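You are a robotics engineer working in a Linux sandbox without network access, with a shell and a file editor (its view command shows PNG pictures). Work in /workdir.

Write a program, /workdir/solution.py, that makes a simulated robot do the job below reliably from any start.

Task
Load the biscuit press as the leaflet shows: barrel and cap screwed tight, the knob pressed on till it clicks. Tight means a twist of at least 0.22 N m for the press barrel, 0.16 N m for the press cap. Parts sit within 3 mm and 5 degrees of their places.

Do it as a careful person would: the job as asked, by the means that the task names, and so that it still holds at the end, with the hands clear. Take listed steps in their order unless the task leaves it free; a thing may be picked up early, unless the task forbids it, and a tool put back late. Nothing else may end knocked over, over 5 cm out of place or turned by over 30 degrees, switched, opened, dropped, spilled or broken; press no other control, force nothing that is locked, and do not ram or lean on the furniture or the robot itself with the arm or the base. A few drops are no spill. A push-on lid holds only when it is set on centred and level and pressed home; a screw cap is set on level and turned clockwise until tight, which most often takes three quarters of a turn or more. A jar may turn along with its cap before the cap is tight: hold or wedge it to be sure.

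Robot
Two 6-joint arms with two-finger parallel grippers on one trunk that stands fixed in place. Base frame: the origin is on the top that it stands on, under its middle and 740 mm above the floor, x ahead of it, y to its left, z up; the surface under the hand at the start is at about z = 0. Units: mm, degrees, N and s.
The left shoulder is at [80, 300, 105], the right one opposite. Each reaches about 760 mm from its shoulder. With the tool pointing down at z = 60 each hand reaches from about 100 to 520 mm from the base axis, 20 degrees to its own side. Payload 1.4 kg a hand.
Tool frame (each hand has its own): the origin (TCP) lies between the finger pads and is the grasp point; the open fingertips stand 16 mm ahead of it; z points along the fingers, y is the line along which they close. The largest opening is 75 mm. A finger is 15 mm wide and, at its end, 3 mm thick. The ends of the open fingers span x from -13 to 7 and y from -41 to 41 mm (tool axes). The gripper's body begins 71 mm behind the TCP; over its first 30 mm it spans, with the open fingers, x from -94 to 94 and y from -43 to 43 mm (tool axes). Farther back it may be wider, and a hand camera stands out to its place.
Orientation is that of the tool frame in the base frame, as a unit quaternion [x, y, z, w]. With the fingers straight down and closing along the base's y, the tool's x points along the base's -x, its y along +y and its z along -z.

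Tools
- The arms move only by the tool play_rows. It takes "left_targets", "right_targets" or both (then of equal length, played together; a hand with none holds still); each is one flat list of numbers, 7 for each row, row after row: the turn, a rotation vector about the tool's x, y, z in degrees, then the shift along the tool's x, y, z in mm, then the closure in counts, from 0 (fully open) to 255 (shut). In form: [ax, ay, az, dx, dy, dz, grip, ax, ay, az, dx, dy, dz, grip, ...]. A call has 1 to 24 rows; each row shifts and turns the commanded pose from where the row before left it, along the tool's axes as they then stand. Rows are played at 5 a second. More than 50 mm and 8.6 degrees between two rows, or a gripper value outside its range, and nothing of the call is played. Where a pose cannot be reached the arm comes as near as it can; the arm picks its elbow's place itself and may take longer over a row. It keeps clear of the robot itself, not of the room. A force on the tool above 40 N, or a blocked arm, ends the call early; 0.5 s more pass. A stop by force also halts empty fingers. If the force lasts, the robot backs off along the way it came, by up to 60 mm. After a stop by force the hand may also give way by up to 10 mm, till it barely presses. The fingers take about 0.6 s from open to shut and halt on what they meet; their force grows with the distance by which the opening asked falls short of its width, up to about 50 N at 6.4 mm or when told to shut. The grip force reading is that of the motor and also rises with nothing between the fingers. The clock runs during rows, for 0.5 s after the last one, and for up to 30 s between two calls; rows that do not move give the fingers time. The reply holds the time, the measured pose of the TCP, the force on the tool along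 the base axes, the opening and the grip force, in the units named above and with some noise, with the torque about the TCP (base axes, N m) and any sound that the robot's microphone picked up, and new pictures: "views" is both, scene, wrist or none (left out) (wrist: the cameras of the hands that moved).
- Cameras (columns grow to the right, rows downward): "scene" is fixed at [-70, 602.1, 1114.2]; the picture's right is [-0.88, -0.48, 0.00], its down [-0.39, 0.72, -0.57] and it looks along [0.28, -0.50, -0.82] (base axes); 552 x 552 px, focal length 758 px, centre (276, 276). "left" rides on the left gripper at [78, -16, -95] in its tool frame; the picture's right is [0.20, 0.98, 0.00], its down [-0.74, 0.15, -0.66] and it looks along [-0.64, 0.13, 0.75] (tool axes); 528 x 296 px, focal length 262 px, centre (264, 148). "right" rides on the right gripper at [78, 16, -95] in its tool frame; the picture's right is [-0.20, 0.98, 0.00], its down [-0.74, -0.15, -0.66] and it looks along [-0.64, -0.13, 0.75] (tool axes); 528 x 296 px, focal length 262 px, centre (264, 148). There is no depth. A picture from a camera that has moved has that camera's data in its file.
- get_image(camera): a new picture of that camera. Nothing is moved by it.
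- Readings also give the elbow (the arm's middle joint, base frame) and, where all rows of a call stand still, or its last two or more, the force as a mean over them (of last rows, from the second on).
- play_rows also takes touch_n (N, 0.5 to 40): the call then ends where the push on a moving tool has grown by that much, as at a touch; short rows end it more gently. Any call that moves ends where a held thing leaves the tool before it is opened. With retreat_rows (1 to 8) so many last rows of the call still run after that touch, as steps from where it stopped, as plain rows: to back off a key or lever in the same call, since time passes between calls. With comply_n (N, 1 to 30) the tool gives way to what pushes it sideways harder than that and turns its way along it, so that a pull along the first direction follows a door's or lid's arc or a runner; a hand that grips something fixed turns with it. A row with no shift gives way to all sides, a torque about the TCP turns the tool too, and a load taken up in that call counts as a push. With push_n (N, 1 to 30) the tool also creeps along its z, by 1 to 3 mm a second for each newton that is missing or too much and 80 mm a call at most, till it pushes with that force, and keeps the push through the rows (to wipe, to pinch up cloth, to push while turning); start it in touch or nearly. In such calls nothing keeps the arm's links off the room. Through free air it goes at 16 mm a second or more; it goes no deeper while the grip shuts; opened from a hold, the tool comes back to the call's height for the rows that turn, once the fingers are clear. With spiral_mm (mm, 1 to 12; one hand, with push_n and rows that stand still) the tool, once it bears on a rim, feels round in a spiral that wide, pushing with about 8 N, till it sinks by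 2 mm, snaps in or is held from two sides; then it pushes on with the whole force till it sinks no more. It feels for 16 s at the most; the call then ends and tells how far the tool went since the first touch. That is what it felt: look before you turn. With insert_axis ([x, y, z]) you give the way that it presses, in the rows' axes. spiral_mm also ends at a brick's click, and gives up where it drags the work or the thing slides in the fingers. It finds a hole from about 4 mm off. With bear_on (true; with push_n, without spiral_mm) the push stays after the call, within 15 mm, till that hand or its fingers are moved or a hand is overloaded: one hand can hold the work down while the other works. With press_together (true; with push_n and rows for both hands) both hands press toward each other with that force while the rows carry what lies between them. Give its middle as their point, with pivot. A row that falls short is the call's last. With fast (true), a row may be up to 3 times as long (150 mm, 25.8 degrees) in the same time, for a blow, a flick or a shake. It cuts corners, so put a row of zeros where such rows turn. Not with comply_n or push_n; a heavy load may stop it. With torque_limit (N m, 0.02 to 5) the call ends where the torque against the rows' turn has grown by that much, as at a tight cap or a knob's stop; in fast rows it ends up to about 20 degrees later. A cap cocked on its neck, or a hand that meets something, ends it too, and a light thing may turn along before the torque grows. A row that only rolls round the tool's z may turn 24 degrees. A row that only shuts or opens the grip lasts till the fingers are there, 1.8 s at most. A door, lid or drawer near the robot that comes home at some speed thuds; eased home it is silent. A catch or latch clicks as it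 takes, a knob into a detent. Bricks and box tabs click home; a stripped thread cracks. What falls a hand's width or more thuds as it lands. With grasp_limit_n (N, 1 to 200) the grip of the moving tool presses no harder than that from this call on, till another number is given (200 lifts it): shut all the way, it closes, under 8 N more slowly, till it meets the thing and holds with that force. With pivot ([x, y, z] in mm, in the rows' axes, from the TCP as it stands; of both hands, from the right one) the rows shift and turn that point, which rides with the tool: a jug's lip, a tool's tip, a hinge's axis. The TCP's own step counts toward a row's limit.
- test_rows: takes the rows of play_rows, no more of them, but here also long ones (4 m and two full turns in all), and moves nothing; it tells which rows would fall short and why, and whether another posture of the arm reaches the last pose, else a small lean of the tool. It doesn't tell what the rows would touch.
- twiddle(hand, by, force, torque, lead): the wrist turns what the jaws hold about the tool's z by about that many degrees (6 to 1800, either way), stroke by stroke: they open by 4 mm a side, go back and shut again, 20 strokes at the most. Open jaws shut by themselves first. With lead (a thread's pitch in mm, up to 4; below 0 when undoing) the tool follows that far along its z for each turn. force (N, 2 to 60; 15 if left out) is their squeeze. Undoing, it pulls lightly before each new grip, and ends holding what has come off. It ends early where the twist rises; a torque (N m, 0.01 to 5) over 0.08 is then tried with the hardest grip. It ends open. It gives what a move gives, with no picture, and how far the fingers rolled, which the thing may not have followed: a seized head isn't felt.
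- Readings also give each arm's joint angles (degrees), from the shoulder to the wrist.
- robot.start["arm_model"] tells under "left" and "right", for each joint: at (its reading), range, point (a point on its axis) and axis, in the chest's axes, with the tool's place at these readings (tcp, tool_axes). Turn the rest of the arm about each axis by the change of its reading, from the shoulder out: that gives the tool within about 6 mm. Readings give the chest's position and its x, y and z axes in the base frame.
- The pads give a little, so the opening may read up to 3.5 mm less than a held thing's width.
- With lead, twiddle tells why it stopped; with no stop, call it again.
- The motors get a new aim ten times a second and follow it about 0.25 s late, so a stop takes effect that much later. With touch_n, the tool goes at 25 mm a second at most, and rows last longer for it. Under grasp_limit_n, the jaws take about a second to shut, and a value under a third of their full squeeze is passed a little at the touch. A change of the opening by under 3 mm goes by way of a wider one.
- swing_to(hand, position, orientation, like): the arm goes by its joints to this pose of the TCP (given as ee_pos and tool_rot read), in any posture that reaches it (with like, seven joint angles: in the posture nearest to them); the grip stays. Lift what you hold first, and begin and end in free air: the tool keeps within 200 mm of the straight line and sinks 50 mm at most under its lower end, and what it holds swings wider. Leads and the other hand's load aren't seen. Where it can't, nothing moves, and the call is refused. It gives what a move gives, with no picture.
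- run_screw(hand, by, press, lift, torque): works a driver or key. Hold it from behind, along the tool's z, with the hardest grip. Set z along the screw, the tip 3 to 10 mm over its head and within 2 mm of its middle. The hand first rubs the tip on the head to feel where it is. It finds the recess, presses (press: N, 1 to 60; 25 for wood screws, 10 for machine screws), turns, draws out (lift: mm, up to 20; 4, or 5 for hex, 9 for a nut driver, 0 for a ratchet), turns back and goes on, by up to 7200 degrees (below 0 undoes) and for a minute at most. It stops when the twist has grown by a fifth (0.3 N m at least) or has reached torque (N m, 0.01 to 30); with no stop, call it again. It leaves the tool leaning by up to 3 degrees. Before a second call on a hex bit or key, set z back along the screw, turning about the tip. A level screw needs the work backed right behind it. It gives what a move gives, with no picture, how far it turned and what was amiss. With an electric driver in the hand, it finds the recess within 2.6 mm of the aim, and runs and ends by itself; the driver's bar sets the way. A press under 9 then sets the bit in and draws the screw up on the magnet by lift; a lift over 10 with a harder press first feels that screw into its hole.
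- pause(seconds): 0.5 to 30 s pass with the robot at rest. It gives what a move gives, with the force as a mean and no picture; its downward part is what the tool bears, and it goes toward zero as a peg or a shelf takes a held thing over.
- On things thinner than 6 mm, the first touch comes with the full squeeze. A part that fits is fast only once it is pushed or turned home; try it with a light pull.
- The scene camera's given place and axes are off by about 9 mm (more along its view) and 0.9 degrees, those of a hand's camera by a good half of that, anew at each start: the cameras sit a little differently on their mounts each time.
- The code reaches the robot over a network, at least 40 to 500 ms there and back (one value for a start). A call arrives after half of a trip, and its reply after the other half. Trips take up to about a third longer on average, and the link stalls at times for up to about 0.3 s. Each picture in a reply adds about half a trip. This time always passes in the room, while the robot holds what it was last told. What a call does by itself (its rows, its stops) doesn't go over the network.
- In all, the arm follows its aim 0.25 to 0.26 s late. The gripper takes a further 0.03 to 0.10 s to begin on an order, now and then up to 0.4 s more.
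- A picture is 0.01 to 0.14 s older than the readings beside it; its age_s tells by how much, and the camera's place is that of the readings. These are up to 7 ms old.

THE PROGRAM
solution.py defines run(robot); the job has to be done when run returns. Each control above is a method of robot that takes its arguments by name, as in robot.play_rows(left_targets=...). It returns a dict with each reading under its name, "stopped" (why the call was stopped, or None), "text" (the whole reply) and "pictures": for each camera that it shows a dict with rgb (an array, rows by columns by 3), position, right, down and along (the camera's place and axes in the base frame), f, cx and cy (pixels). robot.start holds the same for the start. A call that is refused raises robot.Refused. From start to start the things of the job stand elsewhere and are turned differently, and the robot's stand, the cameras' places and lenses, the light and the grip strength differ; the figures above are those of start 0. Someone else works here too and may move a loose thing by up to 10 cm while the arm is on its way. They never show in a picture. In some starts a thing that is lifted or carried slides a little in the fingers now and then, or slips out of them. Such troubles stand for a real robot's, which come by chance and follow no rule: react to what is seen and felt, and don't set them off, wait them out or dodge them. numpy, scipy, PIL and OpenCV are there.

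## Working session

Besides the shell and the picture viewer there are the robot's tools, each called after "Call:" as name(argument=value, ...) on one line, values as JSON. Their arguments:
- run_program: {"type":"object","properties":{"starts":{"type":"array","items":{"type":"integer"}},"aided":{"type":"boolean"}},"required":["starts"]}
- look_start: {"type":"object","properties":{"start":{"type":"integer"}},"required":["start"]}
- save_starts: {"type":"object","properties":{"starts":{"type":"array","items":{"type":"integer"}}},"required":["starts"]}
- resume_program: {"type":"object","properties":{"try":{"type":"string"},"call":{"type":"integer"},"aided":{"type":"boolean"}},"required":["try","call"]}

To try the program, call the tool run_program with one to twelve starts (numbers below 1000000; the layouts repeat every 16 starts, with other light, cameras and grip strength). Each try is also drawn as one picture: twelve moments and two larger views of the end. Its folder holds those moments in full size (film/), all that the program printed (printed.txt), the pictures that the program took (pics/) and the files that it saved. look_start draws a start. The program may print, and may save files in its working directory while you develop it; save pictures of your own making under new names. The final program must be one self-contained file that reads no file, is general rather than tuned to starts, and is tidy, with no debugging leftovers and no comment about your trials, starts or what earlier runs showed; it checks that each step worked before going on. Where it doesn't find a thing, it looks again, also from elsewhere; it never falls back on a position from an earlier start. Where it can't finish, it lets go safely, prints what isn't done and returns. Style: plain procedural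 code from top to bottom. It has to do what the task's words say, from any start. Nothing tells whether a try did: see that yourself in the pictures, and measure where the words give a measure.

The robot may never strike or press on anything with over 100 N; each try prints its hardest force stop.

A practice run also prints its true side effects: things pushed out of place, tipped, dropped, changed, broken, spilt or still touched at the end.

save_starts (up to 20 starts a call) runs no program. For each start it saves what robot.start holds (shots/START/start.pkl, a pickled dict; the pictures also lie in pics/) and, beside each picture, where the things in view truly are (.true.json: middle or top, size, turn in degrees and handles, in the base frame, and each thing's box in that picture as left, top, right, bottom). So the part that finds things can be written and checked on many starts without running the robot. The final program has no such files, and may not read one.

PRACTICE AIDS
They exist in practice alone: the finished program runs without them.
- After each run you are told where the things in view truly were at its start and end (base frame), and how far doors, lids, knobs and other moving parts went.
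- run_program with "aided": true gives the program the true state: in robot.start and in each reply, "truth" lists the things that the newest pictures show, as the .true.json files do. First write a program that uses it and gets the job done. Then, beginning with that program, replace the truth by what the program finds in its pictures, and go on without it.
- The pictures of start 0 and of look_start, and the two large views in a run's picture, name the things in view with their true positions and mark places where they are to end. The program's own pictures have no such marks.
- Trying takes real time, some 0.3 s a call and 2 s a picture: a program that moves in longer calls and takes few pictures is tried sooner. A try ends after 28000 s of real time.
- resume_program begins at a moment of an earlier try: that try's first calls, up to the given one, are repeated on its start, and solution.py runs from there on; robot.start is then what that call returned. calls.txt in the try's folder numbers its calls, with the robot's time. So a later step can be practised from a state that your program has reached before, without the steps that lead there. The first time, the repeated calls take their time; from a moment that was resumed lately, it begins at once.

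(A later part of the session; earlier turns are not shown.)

```bash
cd /workdir; cat src/10_arm.py src/20_move.py
```

```text
"""Load the biscuit press.

The hand cameras are calibrated on the speckle of the table top. The parts are
found by fitting their round shapes to the pictures, stood upright where need
be, and put together in the leaflet's order, each step checked by eye or feel.
"""
import re
from functools import cache
from itertools import islice, product

import cv2
import numpy as np
from scipy.linalg import block_diag
from scipy.ndimage import distance_transform_edt
from scipy.spatial.distance import cdist
from scipy.spatial.transform import Rotation

HANDS = ("left", "right")
SIDE = {"left": 1.0, "right": -1.0}
OTHER = {"left": "right", "right": "left"}
UP = np.array([0.0, 0.0, 1.0])
DOWN = np.diag([-1.0, 1.0, -1.0])

S = {}  # all that the program knows: the robot, its calibration, the things


class Trouble(Exception):
    """A step did not work out."""


class Bump(Trouble):
    """A hand met something that was not known to be there."""


# ---------------------------------------------------------------- geometry

def rot(degrees):
    return cv2.Rodrigues(np.radians(np.asarray(degrees, float)))[0]


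def rotvec(matrix):
    return Rotation.from_matrix(matrix).as_rotvec(degrees=True)


def norm(v):
    return float(np.linalg.norm(v))


def unit(v):
    return np.asarray(v, float) / max(norm(v), 1e-9)


def angle(a, b):
    return float(np.degrees(np.arccos(np.clip(unit(a) @ unit(b), -1, 1))))


def turn_onto(a, b):
    """The shortest turn that takes direction a to direction b."""
    return rot(unit(np.cross(a, b)) * angle(a, b))


def level(bearing):
    return np.array([np.cos(np.radians(bearing)), np.sin(np.radians(bearing)), 0.0])


def bearing_of(v):
    return float(np.degrees(np.arctan2(v[1], v[0])))


def across(axis):
    """Two directions square to an axis and to each other."""
    a = unit(np.cross(axis, UP if abs(axis[2]) < 0.9 else [1.0, 0.0, 0.0]))
    return a, np.cross(axis, a)


def facing(bearing, lean=0.0, bank=0.0):
    """Fingers down, the camera looking along a bearing; lean raises its gaze."""
    return rot([0, 0, bearing]) @ rot([bank, 0, 0]) @ rot([0, -lean, 0]) @ DOWN


# -------------------------------------------------------------- kinematics

JOINT_LOW = np.array([-148.0, -88.0, 2.0, -88.0, 2.0, -118.0])
JOINT_HIGH = np.array([173.0, 118.0, 150.0, 88.0, 178.0, 118.0])
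JOINT_ZERO = np.array([0.0, 0.0, 90.0, 90.0, 90.0, 0.0])
JOINT_POINTS = np.array([[0, 0, 0], [20, 0, 105], [20, 0, 369], [265, 0, 429],
                         [265, 0, 355], [265, 0, 355]], float)
TCP_AT_ZERO = np.array([221.0, 0.0, 188.7])
WRIST_IN_TOOL = np.array([-44.0, 0.0, -166.3])

# How an arm differs from its readings: joint offsets (6), the camera's shift (3)
# and turn (3) on its mount, the give of the joints under weight (3), and the
# tilt (2) and shift (3) of the arm's foot.
ERROR_MEAN = np.array([0] * 12 + [0.35, 0, 0.9, 0, -0.8, 0, 0, -2.0])
ERROR_SPREAD = np.array([2, 0.7, 0.8, 3, 2, 3, 5, 3, 5, 0.5, 0.5, 0.5,
                         0.15, 0.25, 0.2, 0.1, 0.7, 0.5, 0.5, 2.0])
PLAY_SPREAD = np.array([0.1, 0.06, 0.06, 0.12, 0.12, 0.12])


def foot(hand):
    return np.array([60.0, 300.0 * SIDE[hand], 0.0])


def forward(hand, q):
    """The tool's pose at these joint angles (one set or many), and each joint's place and axis."""
    s, turns = SIDE[hand], np.radians(q - JOINT_ZERO)[..., None, None]
    axes = np.array([[0, 0, -s], [0, 1, 0], [0, 1, 0], [0, 1, 0], [s, 0, 0], [0, 0, s]], float)
    R, t, joints = np.eye(3) + 0 * turns[..., 0, :, :], foot(hand), []
    for k, (point, axis) in enumerate(zip(JOINT_POINTS, axes)):
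        (x, y, z), turn, place = axis, turns[..., k, :, :], R @ point + t
        skew = np.array([[0, -z, y], [z, 0, -x], [-y, x, 0]])
        joints.append((place, R @ axis))
        R = R @ (np.eye(3) + np.sin(turn) * skew + (1 - np.cos(turn)) * (skew @ skew))
        t = place - R @ point
    return R @ TCP_AT_ZERO + t, R @ DOWN, joints


def inverse(hand, p, R):
    """The joint angles for one tool pose or many; nan where it is out of reach."""
    x, y, z = np.moveaxis(p + R @ WRIST_IN_TOOL - foot(hand) - JOINT_POINTS[1, 2] * UP, -1, 0)
    yaw = np.arctan2(y, x)
    ahead = np.cos(yaw)[..., None] * R[..., 0, :] + np.sin(yaw)[..., None] * R[..., 1, :]
    aside = np.cos(yaw)[..., None] * R[..., 1, :] - np.sin(yaw)[..., None] * R[..., 0, :]
    pitch, side = np.arctan2(-ahead[..., 2], -R[..., 2, 2]), np.arcsin(np.clip(aside[..., 2], -1, 1))
    roll = np.arctan2(-aside[..., 0], aside[..., 1])
    out, high = np.hypot(x, y) - 20 + 74 * np.sin(pitch), z + 74 * np.cos(pitch)
    upper, fore = 264.0, np.hypot(245, 60)
    cosine = (out ** 2 + high ** 2 - upper ** 2 - fore ** 2) / (2 * upper * fore)
    bend = np.arccos(np.where(np.abs(cosine) < 0.97, cosine, np.nan))
    shoulder = np.arctan2(out, high) - np.arctan2(fore * np.sin(bend), upper + fore * cosine)
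    elbow, s = bend - np.arctan2(245, 60), SIDE[hand]
    return JOINT_ZERO + np.degrees(np.stack([-s * yaw, shoulder, elbow, pitch - shoulder - elbow, s * side, s * roll], -1))


def joint_errors(hand, q, error):
    p, R, joints = forward(hand, q)
    weight = p + R @ [-40, 0, -110]
    levers = [(weight - at)[..., 0] * axis[..., 1] - (weight - at)[..., 1] * axis[..., 0] for at, axis in joints]
    load = np.stack(levers, -1) / 300
    give = np.r_[0, error[12:15], 0.2, 0] * load + np.array([0, 0, 0, 0.1, 0.12, 0.05]) * np.tanh(load / 0.02)
    return error[:6] + give


def true_pose(hand, p, R, q, error, play):
    """Where the tool truly is when it reads (p, R) at joint angles q."""
    p0, R0, _ = forward(hand, q)
    p1, R1, _ = forward(hand, q + joint_errors(hand, q, error) + play)
    tilt = rot([error[15], error[16], 0])
    p1 = p1 + R1 @ R0.T @ (p - p0)
    return foot(hand) + tilt @ (p1 - foot(hand)) + error[17:20], tilt @ R1 @ R0.T @ R


def joints_for(hand, p, R):
    """The joint readings at which the tool truly has a pose (or many)."""
    error = S["error"][hand]
    tilt = rot([error[15], error[16], 0])
    q = inverse(hand, foot(hand) + (p - error[17:20] - foot(hand)) @ tilt, tilt.T @ R)
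    return q - joint_errors(hand, q - error[:6], error) - S["play"][hand]


def joint_room(q):
    """Degrees to the nearest end of a joint's range, or till the wrist comes too near the first joint's axis."""
    upper, fore, wrist = np.moveaxis(np.cumsum(np.radians(q - JOINT_ZERO)[..., 1:4], -1), -1, 0)
    out = 20 + 264 * np.sin(upper) + 245 * np.cos(fore) + 60 * np.sin(fore) - 74 * np.sin(wrist)
    room = np.minimum(np.minimum(q - JOINT_LOW, JOINT_HIGH - q).min(-1), (out - 70) / 5)
    return np.nan_to_num(room, nan=-99.0)


def read_joints(hand):
    return np.delete(np.array(S["read"][hand + "_joint angles"], float), 2)


def read_pose(hand):
    read = S["read"]
    return np.array(read[hand + "_ee_pos"], float), Rotation.from_quat(read[hand + "_tool_rot"]).as_matrix()


def tool(hand):
    """The tool's true pose now."""
    return true_pose(hand, *read_pose(hand), read_joints(hand), S["error"][hand], S["play"][hand])


def opening(hand):
    return float(S["read"][hand + "_width"])


# ------------------------------------------------------------------ motion

SOFTNESS = np.degrees(1 / np.array([80.0, 80, 80, 10, 10, 10]))  # of the joints, in degrees for a N m


def call(name, **arguments):
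    try:
        reply = getattr(S["robot"], name)(**arguments)
    except S["robot"].Refused as refusal:
        S["aim"] = {hand: read_pose(hand) for hand in HANDS}
        raise Trouble("a call was refused (%s)" % refusal) from refusal
    S["read"].update({k: v for k, v in reply.items() if k != "pictures"})
    S["clicked"] |= bool(re.search("snap|click", reply["text"]))
    return reply


def counts(width):
    return float(np.clip(255 * (1 - width / 75), 0, 255))


def rows_through(hand, poses, step):
    """Rows that lead the arm's aim through these poses (as read), in even steps."""
    rows, (p0, R0) = [], S["aim"][hand]
    for p1, R1 in poses:
        turn = rotvec(R0.T @ R1)
        n = int(max(1, np.ceil(norm(turn) / 8.4), np.ceil(norm(p1 - p0) / step)))
        for i in range(n):
            shift = (R0 @ rot(turn * i / n)).T @ (p1 - p0) / n
            rows.append([*(turn / n), *shift, S["grip"][hand]])
        p0, R0 = p1, R1
    S["aim"][hand] = (p0, R0)
    return rows


def still(hand, n=1):
    return [[0.0] * 6 + [S["grip"][hand]]] * n


def play(rows, **options):
    """Play rows for one hand or both; the reply of the last call."""
    n = max(len(r) for r in rows.values())
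    rows = {hand: r + still(hand, n - len(r)) for hand, r in rows.items()}
    for i in range(0, n, 24):
        targets = {hand + "_targets": [float(x) for row in r[i:i + 24] for x in row] for hand, r in rows.items()}
        reply = call("play_rows", **targets, **options)
        if reply["stopped"] or "out of reach" in reply["text"]:
            S["aim"].update({hand: read_pose(hand) for hand in rows})
            break
    for hand in rows:
        check_hold(hand)
    if "out of reach" in reply["text"]:
        raise Trouble("an arm fell short of its aim")
    return reply


def check_hold(hand):
    part = S["held"][hand]
    if part and opening(hand) < GRIPS[part["name"]][0] - 6:
        S["held"][hand], S["things"][part["name"]] = None, resting(part["name"], tool(hand)[0])
        raise Trouble("the %s slipped out of the fingers" % part["name"])


def levers(hand, q):
    """The joints' torques for each N and N m that the tool bears on something with."""
    p, _, joints = forward(hand, q)
    return np.array([np.r_[np.cross(axis, p - at) / 1000, axis] for at, axis in joints])


def stiffness(hand):
    """The N that it takes to lift the tool by a millimetre."""
    return 0.001 / (np.radians(SOFTNESS) @ levers(hand, read_joints(hand))[:, 2] ** 2)


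def aim_for(hand, p, R, push=0.0):
    """The aim that brings the tool to a true pose and has it push straight down there."""
    q = joints_for(hand, p, R)
    if joint_room(q) < -3:
        raise Trouble("a pose is out of the %s arm's reach" % hand)
    return forward(hand, q + S["lag"][hand] - push * SOFTNESS * levers(hand, q)[:, 2])[:2]


def move(hand, p, R, step=20.0, push=0.0, **options):
    """Move the tool in a straight line to a true pose."""
    return play({hand: rows_through(hand, [aim_for(hand, p, R, push)], step)}, **options)


def settle(hand, p, R, within=0.6, tries=8):
    """Take out what the soft joints leave short of a pose in free air; height counts less."""
    for _ in range(tries):
        p0, R0 = tool(hand)
        if norm((p - p0) * [1, 1, 0.4]) < within and norm(rotvec(R0.T @ R)) < 1:
            return
        S["lag"][hand] = np.clip(S["lag"][hand] + 0.8 * (joints_for(hand, p, R) - joints_for(hand, p0, R0)), -4, 4)
        move(hand, p, R)


def set_jaws(hand, width, **options):
    S["grip"][hand] = counts(width)
    return play({hand: still(hand)}, **options)
```

```bash
cd /workdir; cat src/25_edges.py src/40_shapes.py
```

```text
# ---------------------------------------------------------------- pictures

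FINGER_PIECES = np.array([[(7, 0, 16), (-7, 0, 16), (7, 2.5, 16), (-7, 2.5, 16),
                           (7, 0, -11), (-31, 0, -11), (7, 6.5, -11), (-31, 6.5, -11)],
                          [(7, 0, -11), (-31, 0, -11), (7, 6.5, -11), (-31, 6.5, -11),
                           (7, 0, -55), (-92, 0, -55), (7, 24, -53), (-92, 24, -55)],
                          [(7, 0, -53), (-92, 0, -53), (7, 24, -53), (-92, 24, -53),
                           (7, 0, -70), (-92, 0, -70), (7, 24, -70), (-92, 24, -70)]], float)
FINGER_RAIL = np.array([(x, y, z) for x in (7, -94) for y in (-60, 60) for z in (-61, -85)], float)


def project(view, points):
    local = (points - view["c"]) @ view["R"]
    depth = np.maximum(local[..., 2:], 1.0)
    return local[..., :2] / depth * view["K"][0, 0] + view["K"][:2, 2]


def rays(view, pixels):
    """Directions through pixels, in the camera's axes."""
    flat = (np.asarray(pixels, float) - view["K"][:2, 2]) / view["K"][0, 0]
    return np.concatenate([flat, np.ones_like(flat[..., :1])], -1)


def paint_hull(mask, view, points):
    pixels = np.clip(project(view, points), -3000, 3000)
    cv2.fillConvexPoly(mask, cv2.convexHull(np.round(pixels).astype(np.int32)), 1)


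def finger_pieces(p, R, width):
    pieces = [(piece + [0, width / 2, 0]) * [1, s, 1] for piece in FINGER_PIECES for s in (1, -1)]
    return [p + piece @ R.T for piece in pieces + [FINGER_RAIL]]


def finger_mask(view):
    """Pixels that a hand's own fingers hide from its camera, or the near finger of the other hand."""
    if "fingers" not in view:
        mask = np.zeros(view["rgb"].shape[:2], np.uint8)
        for piece in finger_pieces(view["p"], view["tool"], view["opening"]):
            paint_hull(mask, view, piece)
        p, R, width = view["other"]
        near = np.sign((view["c"] - p) @ R[:, 1])
        for piece in finger_pieces(p, R, width):
            if near * (piece.mean(0) - p) @ R[:, 1] > -1 and ((piece - view["c"]) @ view["R"][:, 2]).min() > 30:
                paint_hull(mask, view, piece)
        view["fingers"] = cv2.dilate(mask, np.ones((7, 7), np.uint8)) > 0
    return view["fingers"]


def in_sight(view, pixels, margin=3):
    hidden = finger_mask(view)
    h, w = hidden.shape
    column, row = np.round(np.clip(pixels, 0, [w - 1, h - 1])).astype(int).reshape(-1, 2).T
    inside = (column >= margin) & (column < w - margin) & (row >= margin) & (row < h - margin)
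    return (inside & ~hidden[row, column]).reshape(pixels.shape[:-1])


def sample(image, pixels):
    grid = np.asarray(pixels, np.float32)
    rows = grid.reshape(len(grid), -1, 2)
    values = cv2.remap(image, rows, None, cv2.INTER_LINEAR, borderMode=cv2.BORDER_REPLICATE)
    return values.reshape(grid.shape[:-1] + image.shape[2:])


def shades(view):
    """Lightness and two colour differences, on which edges are measured."""
    if "shades" not in view:
        rgb = 60 * np.log(cv2.GaussianBlur(view["rgb"].astype(np.float32), (0, 0), 0.7) + 40)
        view["shades"] = rgb @ np.array([[1 / 3, 1.5, 0.6], [1 / 3, -1.5, 0.6], [1 / 3, 0, -1.2]], np.float32)
    return view["shades"]


def edge_normals(view, points, directions):
    """Where edge points show, the picture's normals there, and the pixels
    that each moves along its normal for a millimetre along x, y and z."""
    pixels = project(view, points)
    along = project(view, points + 0.1 * directions) - pixels
    normals = along[:, ::-1] * [-1, 1] / np.maximum(np.linalg.norm(along, axis=1, keepdims=True), 1e-9)
    slopes = [((project(view, points + 0.1 * e) - pixels) * normals).sum(1) / 0.1 for e in np.eye(3)]
    return pixels, normals, np.array(slopes).T


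def find_edges(view, pixels, normals, width):
    """For each point, how far along its normal the likeliest edge lies, and how clear it is."""
    t = np.arange(-np.ceil(4 * width) - 3, np.ceil(4 * width) + 4) / 2
    line = pixels[:, None] + t[:, None] * normals[:, None]
    along = normals[:, None, ::-1] * [1, -1]
    values = sum(sample(shades(view), line + k * along) for k in (-1.5, 0, 1.5)) / 3
    slope = np.linalg.norm(values[:, 2:] - values[:, :-2], axis=2)
    before, here, after, t = slope[:, :-2], slope[:, 1:-1], slope[:, 2:], t[2:-2]
    clear = here ** 2 / (here ** 2 + 16.0) * ((here >= before) & (here > after))
    best = np.argmax(clear * np.exp(-0.5 * (t / width) ** 2), axis=1)
    pick = np.arange(len(best)), best
    shift = 0.25 * (before[pick] - after[pick]) / np.minimum(before[pick] - 2 * here[pick] + after[pick], -1e-6)
    return t[best] + np.clip(shift, -0.25, 0.25), clear[pick]


def edge_field(view):
    """Each pixel's edge strength and doubled edge direction, for quick searches."""
    if "field" not in view:
        soft = cv2.GaussianBlur(shades(view), (0, 0), 0.9)
        gx, gy = (cv2.Sobel(soft, cv2.CV_32F, k, 1 - k) / 8 for k in (1, 0))
        field = np.dstack([(gx * gx - gy * gy).sum(2), (2 * gx * gy).sum(2)])
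        field /= (gx * gx + gy * gy).sum(2)[:, :, None] + 9
        view["field"] = cv2.GaussianBlur(field, (0, 0), 1.0)
    return view["field"]


def edge_agreement(view, pixels, normals):
    """From 1, where an edge runs square to the normal, to -1, where one runs along it."""
    field = sample(edge_field(view), pixels)
    nx, ny = normals[..., 0], normals[..., 1]
    return field[..., 0] * (nx * nx - ny * ny) + field[..., 1] * 2 * nx * ny


# ------------------------------------------------------ the things' shapes

# Each part is round. Its section is a polygon of (radius, height) corners.
ROLL = [(0, 0), (19, 0), (21, 2), (21, 28), (19, 30), (0, 30)]
SECTIONS = {
    "ring": [(41, 0), (41, 2), (30, 12.5), (30, 30), (27, 30), (27, 16), (19, 16), (19, 13), (37, 0)],
    "disc": [(0, 0), (25, 0), (25, 2), (0, 2)],
    "barrel": [(26, 0), (26, 12), (26, 98), (26, 110), (23.5, 110), (23.5, 0)],
    "plain roll": ROLL,
    "cocoa roll": ROLL,
    "plunger": [(0, 0), (22, 0), (22, 12), (6, 12), (6, 103), (4, 105), (0, 105)],
    "cap": [(27, 0), (30, 0), (30, 18.5), (28.5, 20), (10, 20), (10, 24), (6.5, 24), (6.5, 16), (27, 16)],
    "knob": [(7.5, 0), (11, 0), (11, 8), (19, 12.5), (19, 22), (14.5, 26.5), (0, 26.5), (0, 14), (6, 14), (6, 1.5)],
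    "stand": [(0, 0), (20, 0), (20, 12), (0, 12)],
}
RED_LINE = (76.5, 79.5)  # the heights of its edges on the barrel
BOARDS = ("first board", "second board")
BASES = (*BOARDS, "stand")  # what parts may rest on; the disc's stand is on a board
SLABS = {BOARDS[0]: (220.0, 130.0, 18.0), BOARDS[1]: (220.0, 130.0, 18.0), "leaflet": (300.0, 420.0, 60.0)}
HEIGHT = {name: float(max(z for _, z in section)) for name, section in SECTIONS.items()}
HEIGHT.update({name: size[2] for name, size in SLABS.items()})
RADIUS = {name: float(max(r for r, _ in section)) for name, section in SECTIONS.items()}
# What a part takes up, as cylinders of (radius, from height, to height).
BULK = {name: [(RADIUS[name], 0, HEIGHT[name])] for name in SECTIONS}
BULK.update(ring=[(41, 0, 3), (38, 3, 6), (34, 6, 10), (30, 10, 30)], plunger=[(22, 0, 12), (6, 12, 105)],
            cap=[(30, 0, 20), (10, 20, 24)], knob=[(11, 0, 9), (19, 9, 26)])


def new_thing(name, at, R=np.eye(3)):
    """A thing by the middle of its foot and its axes, of which z leads to its top."""
    return {"name": name, "at": np.array(at, float), "R": R}


def axis_of(thing):
    return thing["R"][:, 2]


def on_axis(thing, height):
    return thing["at"] + height * axis_of(thing)


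def middle(thing):
    return on_axis(thing, HEIGHT[thing["name"]] / 2)


def shifted(thing, by):
    return dict(thing, at=thing["at"] + by)


def placed(part, p, R):
    """A part given in a frame, with that frame at this pose."""
    return dict(part, at=p + R @ part["at"], R=R @ part["R"])


def in_frame(part, p, R):
    return placed(part, -R.T @ p, R.T)


def members(thing):
    """A thing and, for the ring, all that is built on it."""
    riders = S["press"].values() if thing["name"] == "ring" else ()
    return [thing] + [placed(part, thing["at"], thing["R"]) for part in riders]


def circle(radius, height, n):
    turn = (np.arange(n) + 0.5) * 2 * np.pi / n
    return np.c_[radius * np.cos(turn), radius * np.sin(turn), np.full(n, float(height))]


def corner_points(thing, n=16):
    name = thing["name"]
    if name in SLABS:
        points = np.array([(x, y, z) for z in (1, 0) for x, y in ((.5, .5), (-.5, .5), (-.5, -.5), (.5, -.5))])
        return thing["at"] + (points * SLABS[name]) @ thing["R"].T
    return thing["at"] + np.concatenate([circle(r, z, n) for r, z in SECTIONS[name] if r > 0]) @ thing["R"].T


def cylinder_distance(local, radius, low, high):
    out = np.hypot(local[..., 0], local[..., 1]) - radius
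    over = np.abs(local[..., 2] - (low + high) / 2) - (high - low) / 2
    return np.hypot(np.maximum(out, 0), np.maximum(over, 0)) + np.minimum(np.maximum(out, over), 0)


def thing_distance(thing, points):
    local = (points - thing["at"]) @ thing["R"]
    if thing["name"] in SLABS:
        size = np.array(SLABS[thing["name"]])
        out = np.abs(local - size[2] / 2 * UP) - size / 2
        return np.linalg.norm(np.maximum(out, 0), axis=-1) + np.minimum(out.max(-1), 0)
    return np.min([cylinder_distance(local, *c) for c in BULK[thing["name"]]], 0)


@cache
def solid(name):
    """A part's section as a grid of quarter millimetres, a little thinned."""
    grid = np.zeros((480, 200), np.uint8)
    cv2.fillPoly(grid, [np.round(4 * np.array(SECTIONS[name]) + [0, 4]).astype(np.int32)], 1)
    return cv2.erode(grid, np.ones((3, 3), np.uint8)) > 0


def hidden_by(thing, points, eye):
    """Which of these points a thing hides from the eye."""
    way = (eye - points) / np.linalg.norm(eye - points, axis=1, keepdims=True)
    if thing["name"] in SLABS:
        return thing_distance(thing, points[:, None] + way[:, None] * np.arange(5, 150, 6)[:, None]).min(1) < 0
    if thing["name"] == "barrel":
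        return np.zeros(len(points), bool)
    points, way = (points - thing["at"]) @ thing["R"], way @ thing["R"]
    nearest = np.maximum(((HEIGHT[thing["name"]] / 2 * UP - points) * way).sum(1) - 56, 1)
    local = points[:, None] + way[:, None] * (nearest[:, None] + np.arange(0, 100, 1.8))[:, :, None]
    column = np.minimum(4 * np.hypot(local[..., 0], local[..., 1]) + 0.5, 199).astype(int)
    return solid(thing["name"])[np.clip(4 * local[..., 2] + 4.5, 0, 479).astype(int), column].any(1)


def straight_edge(start, run, spacing):
    n = int(norm(run) / spacing) + 1
    return start + (np.arange(n)[:, None] + 0.5) / n * run, np.tile(unit(run), (n, 1))


def outline(thing, eye, spacing=4.0):
    """Points on a thing's edges as seen from a place, and the edges' directions."""
    name = thing["name"]
    if name in SLABS:
        top = corner_points(thing)[:4]
        edges = [straight_edge(a, b - a, 2 * spacing) for a, b in zip(top, np.roll(top, 1, 0))]
        return tuple(np.concatenate(e) for e in zip(*edges))
    section, eye, edges = SECTIONS[name], (eye - thing["at"]) @ thing["R"], []
    for (r0, z0), (r1, z1) in zip(section, section[1:] + section[:1]):
        if r0 > 0:
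            rim = circle(r0, z0, int(6.3 * r0 / spacing) + 3)
            edges.append((rim, rim[:, [1, 0, 2]] * [-1 / r0, 1 / r0, 0]))
        if abs(z1 - z0) > 3 and r0 > 0:
            cosine = (r0 - (r1 - r0) * (z0 - eye[2]) / (z1 - z0)) / (np.hypot(eye[0], eye[1]) + 1e-6)
            for side in (1, -1) if abs(cosine) < 1 else ():
                out = level(bearing_of(eye) + side * np.degrees(np.arccos(cosine)))
                edges.append(straight_edge(r0 * out + z0 * UP, (r1 - r0) * out + (z1 - z0) * UP, spacing))
    for height in RED_LINE if name == "barrel" else ():
        rim = circle(RADIUS[name], height, int(200 / spacing))
        rim = rim[rim[:, :2] @ eye[:2] > RADIUS[name] ** 2]
        edges.append((rim, rim[:, [1, 0, 2]] * [-1 / RADIUS[name], 1 / RADIUS[name], 0]))
    points, directions = (np.concatenate(e) for e in zip(*edges))
    return thing["at"] + points @ thing["R"].T, directions @ thing["R"].T


def in_the_way(thing, view, others):
    """Those of the others that come near the line from the camera to a thing."""
    line = middle(thing) + np.linspace(0, 1, 30)[:, None] * (view["c"] - middle(thing))
    size = max(HEIGHT[thing["name"]] / 2, RADIUS.get(thing["name"], 150)) + 60 * (len(members(thing)) > 2)
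    return [other for other in others + view.get("held", [])
            if other["name"] != thing["name"] and thing_distance(other, line).min() < size]


def seen_edges(thing, view, others, spacing):
    """The points of a thing's outline that neither it nor the others hide, and their directions."""
    edges = [outline(part, view["c"], spacing) for part in members(thing)
             if part is thing or part["name"] in ("barrel", "cap")]
    points, directions = (np.concatenate(e) for e in zip(*edges))
    shown = (points - view["c"]) @ view["R"][:, 2] > 20
    for other in others + members(thing) * (thing["name"] not in SLABS):
        shown[shown] = ~hidden_by(other, points[shown], view["c"])
    return points[shown], directions[shown]


def fit_thing(thing, views, others, spread, axes=np.eye(3), widths=(4, 3, 2, 2, 1.5, 1.2)):
    """Fit a thing's outline to the views' edges, but for what the others hide.

    spread tells how far its middle may shift along the given axes and turn about
    them. The result tells in "fit" how well its outline is borne out.
    """
    start, moved, fitted = middle(thing), np.zeros(6), dict(thing)
    frame = block_diag(axes, axes)
    prior = frame @ np.diag(np.asarray(spread, float) ** -2) @ frame.T
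    hiding = [in_the_way(thing, view, others) for view in views]
    for width in widths:
        H, g = prior.copy(), -prior @ moved
        for view, hiders in zip(views, hiding):
            points, directions = seen_edges(fitted, view, hiders, 4.0)
            pixels, normals, slopes = edge_normals(view, points, directions)
            shown = in_sight(view, pixels)
            if shown.sum() < 8:
                continue
            miss, clear = find_edges(view, pixels[shown], normals[shown], width)
            J = np.c_[slopes[shown], np.radians(np.cross(points[shown] - middle(fitted), slopes[shown]))]
            near = clear / (1 + (2 * miss / width) ** 2)
            H += (J.T * near) @ J / width ** 2
            g += J.T @ (near * miss) / width ** 2
        moved += np.linalg.solve(H, g)
        R = rot(moved[3:]) @ thing["R"]
        fitted.update(R=R, at=start + moved[:3] - HEIGHT[thing["name"]] / 2 * R[:, 2])
    return search_thing(fitted, views, others, np.zeros((1, 3)), 4.0)


def search_thing(thing, views, others, shifts, spacing=8.0):
    """The thing shifted, by one of the given shifts, to where its outline agrees best with the views."""
    total, count = np.zeros(len(shifts)), np.zeros(len(shifts))
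    for view in views:
        points, directions = seen_edges(thing, view, in_the_way(thing, view, others), spacing)
        if len(points):
            pixels = project(view, points + shifts[:, None])
            shown = in_sight(view, pixels)
            total += (edge_agreement(view, pixels, edge_normals(view, points, directions)[1]) * shown).sum(1)
            count += shown.sum(1)
    agreement = total / (count + 160 / spacing)
    return dict(shifted(thing, shifts[np.argmax(agreement)]), fit=float(agreement.max()))


def level_shifts(reach, step):
    x, y = np.mgrid[-reach:reach + 0.1:step, -reach:reach + 0.1:step].reshape(2, -1)
    return np.c_[x, y, 0 * x][np.hypot(x, y) <= reach + 0.1]
```

```bash
cd /workdir; cat src/50_room.py src/55_find.py
```

```text
# ------------------------------------------------- keeping clear of things

TRUNK = [(0, 0, 56, 45), (0, 0, 40, 800)]  # upright cylinders of (x, y, radius, height)
WORK_AREA = np.array([[-70.0, -560.0], [600.0, 380.0]])
BEYOND_HEIGHT = 120.0  # the hands keep this high where the table is not known to be free
CELL = 4.0
PLAN = np.moveaxis(np.mgrid[-96:640:CELL, -600:560:CELL], 0, -1)  # the places (x, y) of a plan's cells


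def cells(places, origin, size, shape):
    """The indices, in a grid of this shape, of the cells that these places lie in."""
    indices = np.clip((places[..., :2] - origin) / size + 0.5, 0, np.array(shape) - 1).astype(int)
    return indices[..., 0], indices[..., 1]


def note_known_table():
    """Work out how far each cell lies inside what is known: the work area, table seen bare, and the things found."""
    known = (S["map"][1][cells(PLAN, MAP_ORIGIN, 1.0, MAP_SHAPE)] > 0) & (PLAN[:, :, 0] > 0)
    known |= ((PLAN > WORK_AREA[0]) & (PLAN < WORK_AREA[1])).all(2)
    for thing in standing("leaflet"):
        known |= thing_distance(thing, np.dstack([PLAN, np.full(known.shape, middle(thing)[2])])) < 16
    known[[0, -1]] = known[:, [0, -1]] = False
    S["known"] = CELL * (distance_transform_edt(known) - distance_transform_edt(~known))


def hand_balls(hand, width):
    """The hand as balls of (x, y, z, radius) in the tool's frame."""
    balls = []
    for z in (16, 8, 0, -10, -20, -32, -44, -55, -66):
        back, thick = max(-7 - 1.2 * (16 - z), -92), min(2.5 + 0.31 * (16 - z), 24)
        balls += [(x, s * (width / 2 + y), z, 0) for x in np.linspace(7, back, int((7 - back) / 14) + 1)
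                  for y in (0, thick) for s in (1, -1)]
    balls += [(x, y, -81, 11) for x in np.linspace(-85, -3, 6) for y in np.linspace(-36, 36, 5)]
    balls += [(x, -SIDE[hand] * x / 5, z, r) for x, z, r in ((20, -115, 14), (40, -112, 12), (60, -108, 12), (86, -103, 21))]
    return np.array(balls + [(-44, 0, z, 36) for z in (-115, -140, -166)], float)


def held_balls(part):
    rims = [circle(r, z, 12) for r, low, high in BULK[part["name"]]
            for z in np.linspace(low, high, int((high - low) / 16) + 2)]
    points = part["at"] + np.concatenate(rims) @ part["R"].T
    return np.c_[points, np.zeros(len(points))]


def arm_balls(hand, q, balls):
    """Places and radii of the hand's balls and the arm's, for each set of joint readings."""
    error = S["error"][hand]
    p, R, joints = forward(hand, q + joint_errors(hand, q, error))
    shoulder, elbow, wrist = (joints[k][0] for k in (1, 2, 3))
    links = [shoulder + (elbow - shoulder) * k for k in (0.75, 1)]
    links += [elbow + (wrist - elbow) * k for k in (0.2, 0.4, 0.6, 0.8, 1)]
    points = np.concatenate([p[:, None] + balls[:, :3] @ R.transpose(0, 2, 1), np.stack(links, 1)], 1)
    points = (points - foot(hand)) @ rot([error[15], error[16], 0]).T + foot(hand) + error[17:20]
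    return points, np.r_[balls[:, 3], 42, 55, 60, 50, 45, 42, 45]


def robot_distance(points):
    """How far points are from the robot's trunk and the arms' feet."""
    posts = TRUNK + [(*foot(hand)[:2], 48, 150) for hand in HANDS]
    return np.min([cylinder_distance(points - [x, y, 0], r, 0, h) for x, y, r, h in posts], 0)


def body_balls(hand, width=None, held=None):
    """Balls of the hand and of a part in it, as they are now unless given."""
    if width is None:
        width, held = max(opening(hand), 75 * (1 - S["grip"][hand] / 255)), S["held"][hand]
    balls = hand_balls(hand, width)
    return balls if held is None else np.r_[balls, held_balls(held)]


def standing(*but):
    """The known things that no hand holds."""
    but += tuple(part["name"] for part in S["held"].values() if part)
    return [part for name, thing in S["things"].items() if name not in but
            for part in members(thing) if part["name"] not in but]


def clearance(hand, q, balls, things, others=()):
    """For each set of joint readings, how far the arm keeps from the table, the things and the robot.

    The other arm counts at each of the joint readings in others.
    """
    q = np.atleast_2d(q)
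    points, radii = arm_balls(hand, q, balls)
    inside = S["known"][cells(points, PLAN[0, 0], CELL, PLAN.shape[:2])]
    gaps = [points[..., 2], np.maximum(points[..., 2] - BEYOND_HEIGHT, inside), robot_distance(points) - 10]
    gaps += [thing_distance(thing, points) for thing in things]
    for other in others:
        theirs, sizes = arm_balls(OTHER[hand], other[None], body_balls(OTHER[hand]))
        theirs, sizes = np.r_[theirs[0, :-14:4], theirs[0, -14:]], np.r_[sizes[:-14:4], sizes[-14:]]
        gaps.append((cdist(points.reshape(-1, 3), theirs) - sizes).min(1).reshape(len(q), -1) - 20)
    barred = [3 * np.linalg.norm(q - refused, axis=1) - 25 for refused in S["barred"][hand]]
    return np.min([(np.min(gaps, 0) - radii).min(1)] + barred, 0)


def joint_steps(q0, q1, degrees):
    n = int(np.ceil(max(np.abs(q1 - q0).max(), 1e-6) / degrees))
    return q0 + (q1 - q0) * (np.arange(n)[:, None] + 1) / n


def robot_agrees(legs):
    """Whether the robot would take its arms through these (hand, joint readings), one after the other.

    A posture that it refuses for its own body's sake is barred from then on.
    """
    now, steps = {hand: read_joints(hand) for hand in HANDS}, []
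    for hand, q in legs:
        steps.append((hand, now[hand], q))
        now[hand] = q
    degrees = sum(np.abs(q1 - q0).max() for _, q0, q1 in steps) / (23 - len(steps)) + 1
    steps = [(hand, q) for hand, q0, q1 in steps for q in joint_steps(q0, q1, degrees)]
    poses, rows = dict(S["aim"]), {hand: [] for hand in HANDS}
    for hand, q in steps:
        (p0, R0), poses[hand] = poses[hand], forward(hand, q)[:2]
        rows[hand] += [*rotvec(R0.T @ poses[hand][1]), *R0.T @ (poses[hand][0] - p0), S["grip"][hand]]
        rows[OTHER[hand]] += still(OTHER[hand])[0]
    text = call("test_rows", **{hand + "_targets": [float(x) for x in rows[hand]] for hand in HANDS})["text"]
    refused = re.search(r"row (\d+): the arm would meet the robot's body", text)
    if refused:
        hand, q = steps[int(refused[1]) - 1]
        S["barred"][hand].append(q)
    return "fall short" not in text


def clear_ways(hand, goal):
    """Ways to the goal that keep clear of everything, each as its corners in joint readings; roomy ones first."""
    start, balls, things, others = read_joints(hand), body_balls(hand), standing(), [read_joints(OTHER[hand])]
    ends = np.array([start, goal])
    end_gaps, end_places = clearance(hand, ends, balls, things, others), forward(hand, ends)[0]

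    def spare_room(q):
        from_ends = (end_gaps - 1 + margin / 90 * cdist(forward(hand, q)[0], end_places)).min(1)
        return clearance(hand, q, balls, things, others) - np.minimum(margin, from_ends)

    def free(q0, q1):
        q = joint_steps(q0, q1, 2.0)
        if joint_room(q).min() < min(2.0, joint_room(ends).min() - 1):
            return False
        return all(spare_room(q[k::4]).min() >= 0 for k in range(min(4, len(q))))

    def length(*way):
        return sum(norm((b - a) * [1.5, 1.5, 1.5, 1, 1, 0.5]) for a, b in zip(way, way[1:]))

    for margin in (22.0, 10.0):
        if free(start, goal):
            yield [goal]
        firsts, lasts = [], []
        for spread in (12, 20, 30, 50):
            shares = np.clip(S["chance"].uniform(-0.3, 1.3, (300, 1)), 0, 1)
            vias = start + (goal - start) * shares + S["chance"].normal(0, spread, (300, 6))
            vias = vias[joint_room(vias) > 4]
            vias = vias[spare_room(vias) > 10] if len(vias) else vias
            for via in sorted(vias, key=lambda q: length(start, q, goal))[:50]:
                first, last = free(start, via), free(via, goal)
                if first and last:
                    yield [via, goal]
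                firsts, lasts = firsts + [via] * first, lasts + [via] * last
            pairs = sorted(product(firsts[-25:], lasts[-25:]), key=lambda pair: length(start, *pair, goal))
            yield from ([a, b, goal] for a, b in pairs[::len(pairs) // 60 + 1] if free(a, b))


def joint_rows(hand, way, degrees=4.5):
    """Rows that lead the arm from where it is through corners in joint readings."""
    poses, q0 = [], read_joints(hand)
    for q1 in way:
        poses += zip(*forward(hand, np.r_[joint_steps(q0, q1, degrees), [q1]])[:2])
        q0 = q1
    return rows_through(hand, poses, 40.0)


def try_travel(hand, goal, then=(), tries=4):
    """Take the arm through free air to these joint readings, if there is a way there and on through the legs in then."""
    for way in islice(clear_ways(hand, goal), tries):
        if robot_agrees([(hand, q) for q in way] + list(then)):
            S["lag"][hand] = np.zeros(6)
            reply = play({hand: joint_rows(hand, way)})
            (p0, R0), (p1, R1) = S["aim"][hand], read_pose(hand)
            S["aim"][hand] = ((p0 + p1) / 2, R0 @ rot(rotvec(R0.T @ R1) / 2))
            if reply["stopped"] or norm(p1 - p0) > 35:
                raise Bump("the %s arm was held up on its way" % hand)
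            return True
    return False


def travel(hand, goal, then=()):
    """As try_travel, but a goal that there is no way to is barred, so that the next plan is another."""
    if not try_travel(hand, goal, [(hand, q) for q in then], 12):
        S["barred"][hand] += [goal] * (goal is not PARKED)
        raise Trouble("the %s arm has no free way" % hand)


# ------------------------------------------------------ finding the things

# Colours against the table's grey, as ranges of hue (degrees), strength and lightness.
COLOURS = {
    "red": ((-35, 10), (0.16, 9), (-9, 9)),
    "brown": ((12, 48), (0.2, 9), (-9, 0.5)),
    "wood": ((50, 95), (0.15, 9), (-9, 9)),
    "cream": ((71, 95), (0.15, 0.65), (0, 9)),
    "gold": ((66, 92), (0.62, 9), (-9, 9)),
    "pale": ((-180, 180), (0, 0.15), (0.3, 9)),
}
COLOUR_OF = {"disc": "gold", "cap": "red", "knob": "red", "cocoa roll": "brown", "plain roll": "cream",
             "ring": "pale", "barrel": "pale", "plunger": "pale"}
# The tilts, in degrees from upright, at which each part can come to rest.
RESTS = {"disc": (0,), "cap": (0, 25, 90, 180), "knob": (0, 60, 90, 180), "cocoa roll": (0, 90),
         "plain roll": (0, 90), "ring": (0, 180), "barrel": (0, 90, 180), "plunger": (0, 99)}
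ROLLS = ("plain roll", "cocoa roll")
TILES = (PLAN % 48 == 24).all(2)


def tints(view):
    """Each pixel's hue, colour strength and lightness, against the table's grey."""
    if "tints" not in view:
        logs = np.log(cv2.GaussianBlur(view["rgb"].astype(np.float32), (0, 0), 1.2) + 10)
        table = speckle_mask(view)[1] > 0
        if table.sum() > 3000:
            S["grey"][view["hand"]] = np.median(logs[table], 0)
        logs -= S["grey"].get(view["hand"], np.log(80.0))
        warm, yellow = logs[:, :, 0] - logs[:, :, 1], logs[:, :, 1] - logs[:, :, 2]
        light = cv2.erode(logs.mean(2), np.ones((3, 3), np.uint8))
        view["tints"] = np.degrees(np.arctan2(yellow, warm)), np.hypot(warm, yellow), light
    return view["tints"]


def colour_mask(view, colour):
    within = [(low <= value) & (value <= high) for value, (low, high) in zip(tints(view), COLOURS[colour])]
    return np.all(within, 0).astype(np.float32)


def colour_plan(views, colour, heights):
    """For each cell of the plan, the share of the views that see a colour there at the given height."""
    points = np.dstack([PLAN, heights + 0 * PLAN[:, :, 0]])
    total, weight = 0.0, 0.15
    for view in views:
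        pixels = project(view, points)
        near = np.clip((620 - np.linalg.norm(points - view["c"], axis=2)) / 250, 0, 1) * in_sight(view, pixels)
        total, weight = total + near * sample(colour_mask(view, colour), pixels), weight + near
    return (total / weight).astype(np.float32)


def ground(places):
    """The height of the table, a board or the disc's stand under these places."""
    places = np.asarray(places)[..., :2]
    heights = np.zeros(places.shape[:-1])
    for base in (S["things"][name] for name in BASES if name in S["things"]):
        points = np.concatenate([places, np.full_like(places[..., :1], middle(base)[2])], -1)
        heights = np.where(thing_distance(base, points) < 0, base["at"][2] + HEIGHT[base["name"]], heights)
    return heights


def best_rectangle(plan, size, yaws, far_side=True):
    """The place and yaw at which a rectangle of this size stands out most from its border."""
    x, y = np.mgrid[-60:61, -60:61] * CELL
    best = (-1.0, None, None)
    for yaw in yaws:
        c, s, _ = level(yaw)
        along, beside = x * c + y * s, y * c - x * s
        out = np.maximum(np.abs(along) - size[0] / 2, np.abs(beside) - size[1] / 2)
        border = (out > 0) & (out < 20) & (far_side | (along < 0))
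        score = cv2.filter2D(plan, -1, (out <= 0) / (out <= 0).sum() - border / border.sum(),
                             borderType=cv2.BORDER_CONSTANT)
        _, top, _, (j, i) = cv2.minMaxLoc(score)
        if top > best[0]:
            best = (top, PLAN[i, j], yaw)
    return best[1:]


def find_boards(views):
    plan = colour_plan(views, "wood", HEIGHT[BOARDS[0]])
    for name in BOARDS:
        place, yaw = best_rectangle(plan, SLABS[name], range(-90, 90, 5))
        boards = [search_thing(new_thing(name, [*place, 0], rot([0, 0, yaw + turn])), views, [], level_shifts(12, 3))
                  for turn in (-3, 0, 3)]
        board = fit_thing(max(boards, key=lambda t: t["fit"]), views, [], [10, 10, 0.01, 0.01, 0.01, 4])
        if board["fit"] > 0.25:
            S["things"][name] = board
            plan[thing_distance(board, np.dstack([PLAN, 0 * plan])) < 12] = 0


def find_leaflet(views):
    length, width, thickness = SLABS["leaflet"]
    place, yaw = best_rectangle(colour_plan(views, "pale", 0.0), (40, width), range(-20, 21, 2), far_side=False)
    R = rot([0, 0, yaw]) @ rot([0, -60, 0])
    leaflet = new_thing("leaflet", np.r_[place, 0] - 20 * level(yaw) + R @ [length / 2, 0, -thickness], R)
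    leaflet = search_thing(leaflet, views, [], level_shifts(24, 3))
    leaflet = fit_thing(leaflet, views, [], [10, 10, 0.01, 0.01, 0.01, 3])
    if leaflet["fit"] > 0.25:
        S["things"]["leaflet"] = leaflet


def resting(name, place, tilt=0.0, heading=0.0):
    """A part with its middle over a place, tilted and let down onto the table or board."""
    part = new_thing(name, np.zeros(3), rot([0, 0, heading]) @ rot([0, tilt, 0]))
    part = shifted(part, np.r_[place[:2], 0] - middle(part))
    points = corner_points(part)
    under = ground(points) if 0 < tilt < 45 else ground(middle(part))
    return shifted(part, UP * (under - points[:, 2]).max())


def stances(name, place):
    """The ways in which a part can rest at a place, the upright one first."""
    headings = range(0, 180 if name in ROLLS else 360, 15 if HEIGHT[name] > 50 else 30)
    parts = [resting(name, place, tilt, heading) for tilt in RESTS[name] for heading in (headings if tilt % 180 else [0])]
    return parts + [shifted(parts[0], HEIGHT["stand"] * UP)] * (name == "disc" and "stand" not in S["things"])


def views_of(place, views, most=5):
    shown = [v for v in views if in_sight(v, project(v, place), 8) and norm(v["c"] - place) < 520]
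    return sorted(shown, key=lambda v: norm(v["c"] - place))[:most]


def open_cells(name):
    """The plan's cells where a part could stand."""
    points = np.dstack([PLAN, ground(PLAN) + 10])
    free = robot_distance(points) > 10
    for other in standing(name, *BASES):
        free &= thing_distance(other, points) > 8
    if "leaflet" in S["things"]:
        local = (points - S["things"]["leaflet"]["at"]) @ S["things"]["leaflet"]["R"]
        free &= (local[:, :, 2] > HEIGHT["leaflet"] + 8) | (np.abs(local[:, :, 1]) > 300)
    return free


def likely_places(name, views, most):
    """Places where the views show a patch of a part's colour."""
    heights = ground(PLAN) + min(HEIGHT[name] / 2, 22)
    plan = colour_plan(views, COLOUR_OF[name], heights) * open_cells(name)
    wide = cv2.morphologyEx((cv2.blur(plan, (5, 5)) > 0.5).astype(np.uint8), cv2.MORPH_OPEN, np.ones((41, 9), np.uint8))
    plan = cv2.GaussianBlur(plan * (1 - cv2.dilate(wide, np.ones((7, 7), np.uint8))), (0, 0), RADIUS[name] / 2 / CELL)
    peaks = np.argwhere((plan == cv2.dilate(plan, np.ones((9, 9), np.uint8))) & (plan > 0.12))
    return [np.r_[PLAN[i, j], heights[i, j]] for i, j in sorted(peaks, key=lambda ij: -plan[tuple(ij)])[:most]]


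def colour_overlap(part, views):
    """How well a part's shape covers the patch of its colour in the views, from 0 to 1."""
    rims = [part["at"] + circle(r, z, 24) @ part["R"].T for r, z in SECTIONS[part["name"]]]
    both, either = 0.0, 1.0
    for view in views:
        shape = np.zeros(view["rgb"].shape[:2], np.uint8)
        for a, b in zip(rims, rims[1:]):
            paint_hull(shape, view, np.r_[a, b])
        reach = int(1500 / norm(view["c"] - middle(part)))
        near = (cv2.dilate(shape, np.ones((2 * reach + 1,) * 2, np.uint8)) > 0) & ~finger_mask(view)
        coloured = colour_mask(view, COLOUR_OF[part["name"]])[near] > 0
        both, either = both + (coloured & (shape[near] > 0)).sum(), either + (coloured | (shape[near] > 0)).sum()
    return both / either


def redness_at(barrel, height, views):
    """How much redder the views are round the barrel at a height than just over and under it."""
    contrasts = [0.0]
    for view in views:
        hue, strength, _ = tints(view)
        rims = [barrel["at"] + circle(RADIUS["barrel"], height + step, 36) @ barrel["R"].T for step in (0, -6, 6)]
        pixels = project(view, np.array(rims))
        on, under, over = sample(strength * np.cos(np.radians(hue)), pixels)
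        contrasts += list((on - np.maximum(under, over))[in_sight(view, pixels).all(0)])
    return np.mean(np.maximum(contrasts, 0))


def fit_resting(part, views):
    """A part fitted closely to the views' edges, in the ways in which it can move as it rests."""
    tilt = angle(axis_of(part), UP)
    heading, leaning = rot([0, 0, bearing_of(axis_of(part))]), 10 < tilt < 45
    spread = [8, 8, 4 if leaning else 0.3, 0.2, 6 if leaning else 0.2, 15 if 10 < tilt < 170 else 0.1]
    return fit_thing(part, views, standing(part["name"]), spread, heading)


def fit_anyhow(part, views, reach, rise):
    """A part fitted at any tilt near its own, within a reach of its place and up to a rise over it."""
    others, axis, (a, b) = standing(part["name"]), axis_of(part), across(axis_of(part))
    axes = [axis] + [axis + x * a + y * b for x, y, _ in np.r_[circle(0.25, 0, 8), circle(0.5, 0, 12)]]
    shifts = np.concatenate([level_shifts(reach, 3) + z * UP for z in np.arange(0, rise, 2.5)])
    part = best_first([search_thing(with_axis(part, axis), views, others, shifts) for axis in axes])[0]
    return fit_thing(part, views, others, [3, 3, 3, 5, 5, 5], widths=(3, 2, 2, 1.5, 1.2))


def judged(part, views):
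    """A fitted part, with its fit judged by its colour too."""
    name, share = part["name"], 1.0
    if COLOUR_OF[name] == "red":
        share = 0.2 + colour_overlap(part, views)
    elif name == "barrel":
        line = np.mean(RED_LINE)
        share = 1.0 if redness_at(part, line, views) >= redness_at(part, HEIGHT[name] - line, views) else 0.6
    elif name != "ring":
        share = min(1.0, 0.3 + colour_overlap(part, views))
    return dict(part, fit=part["fit"] * share)


def best_fits(guesses, views, reach, most=6):
    """The best of these guesses, each searched within a reach and then fitted closely."""
    shifts = level_shifts(reach, 3)
    parts = [search_thing(part, views_of(middle(part), views, 4), standing(part["name"]), shifts) for part in guesses]
    parts = [(part, views_of(middle(part), views)) for part in best_first(parts)[:most]]
    return best_first([judged(fit_resting(part, near), near) for part, near in parts])


def best_first(parts):
    return sorted(parts, key=lambda part: -part["fit"])


def find_part(name, views):
    """Search the whole table for a part."""
    colourless = COLOUR_OF[name] == "pale"
    guesses = [part for place in likely_places(name, views, 5 if colourless else 3) for part in stances(name, place)]
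    if colourless:
        guesses += [resting(name, place) for place in PLAN[open_cells(name) & TILES]]
    return best_fits(guesses, views, 36 if colourless else 15, 8)
```

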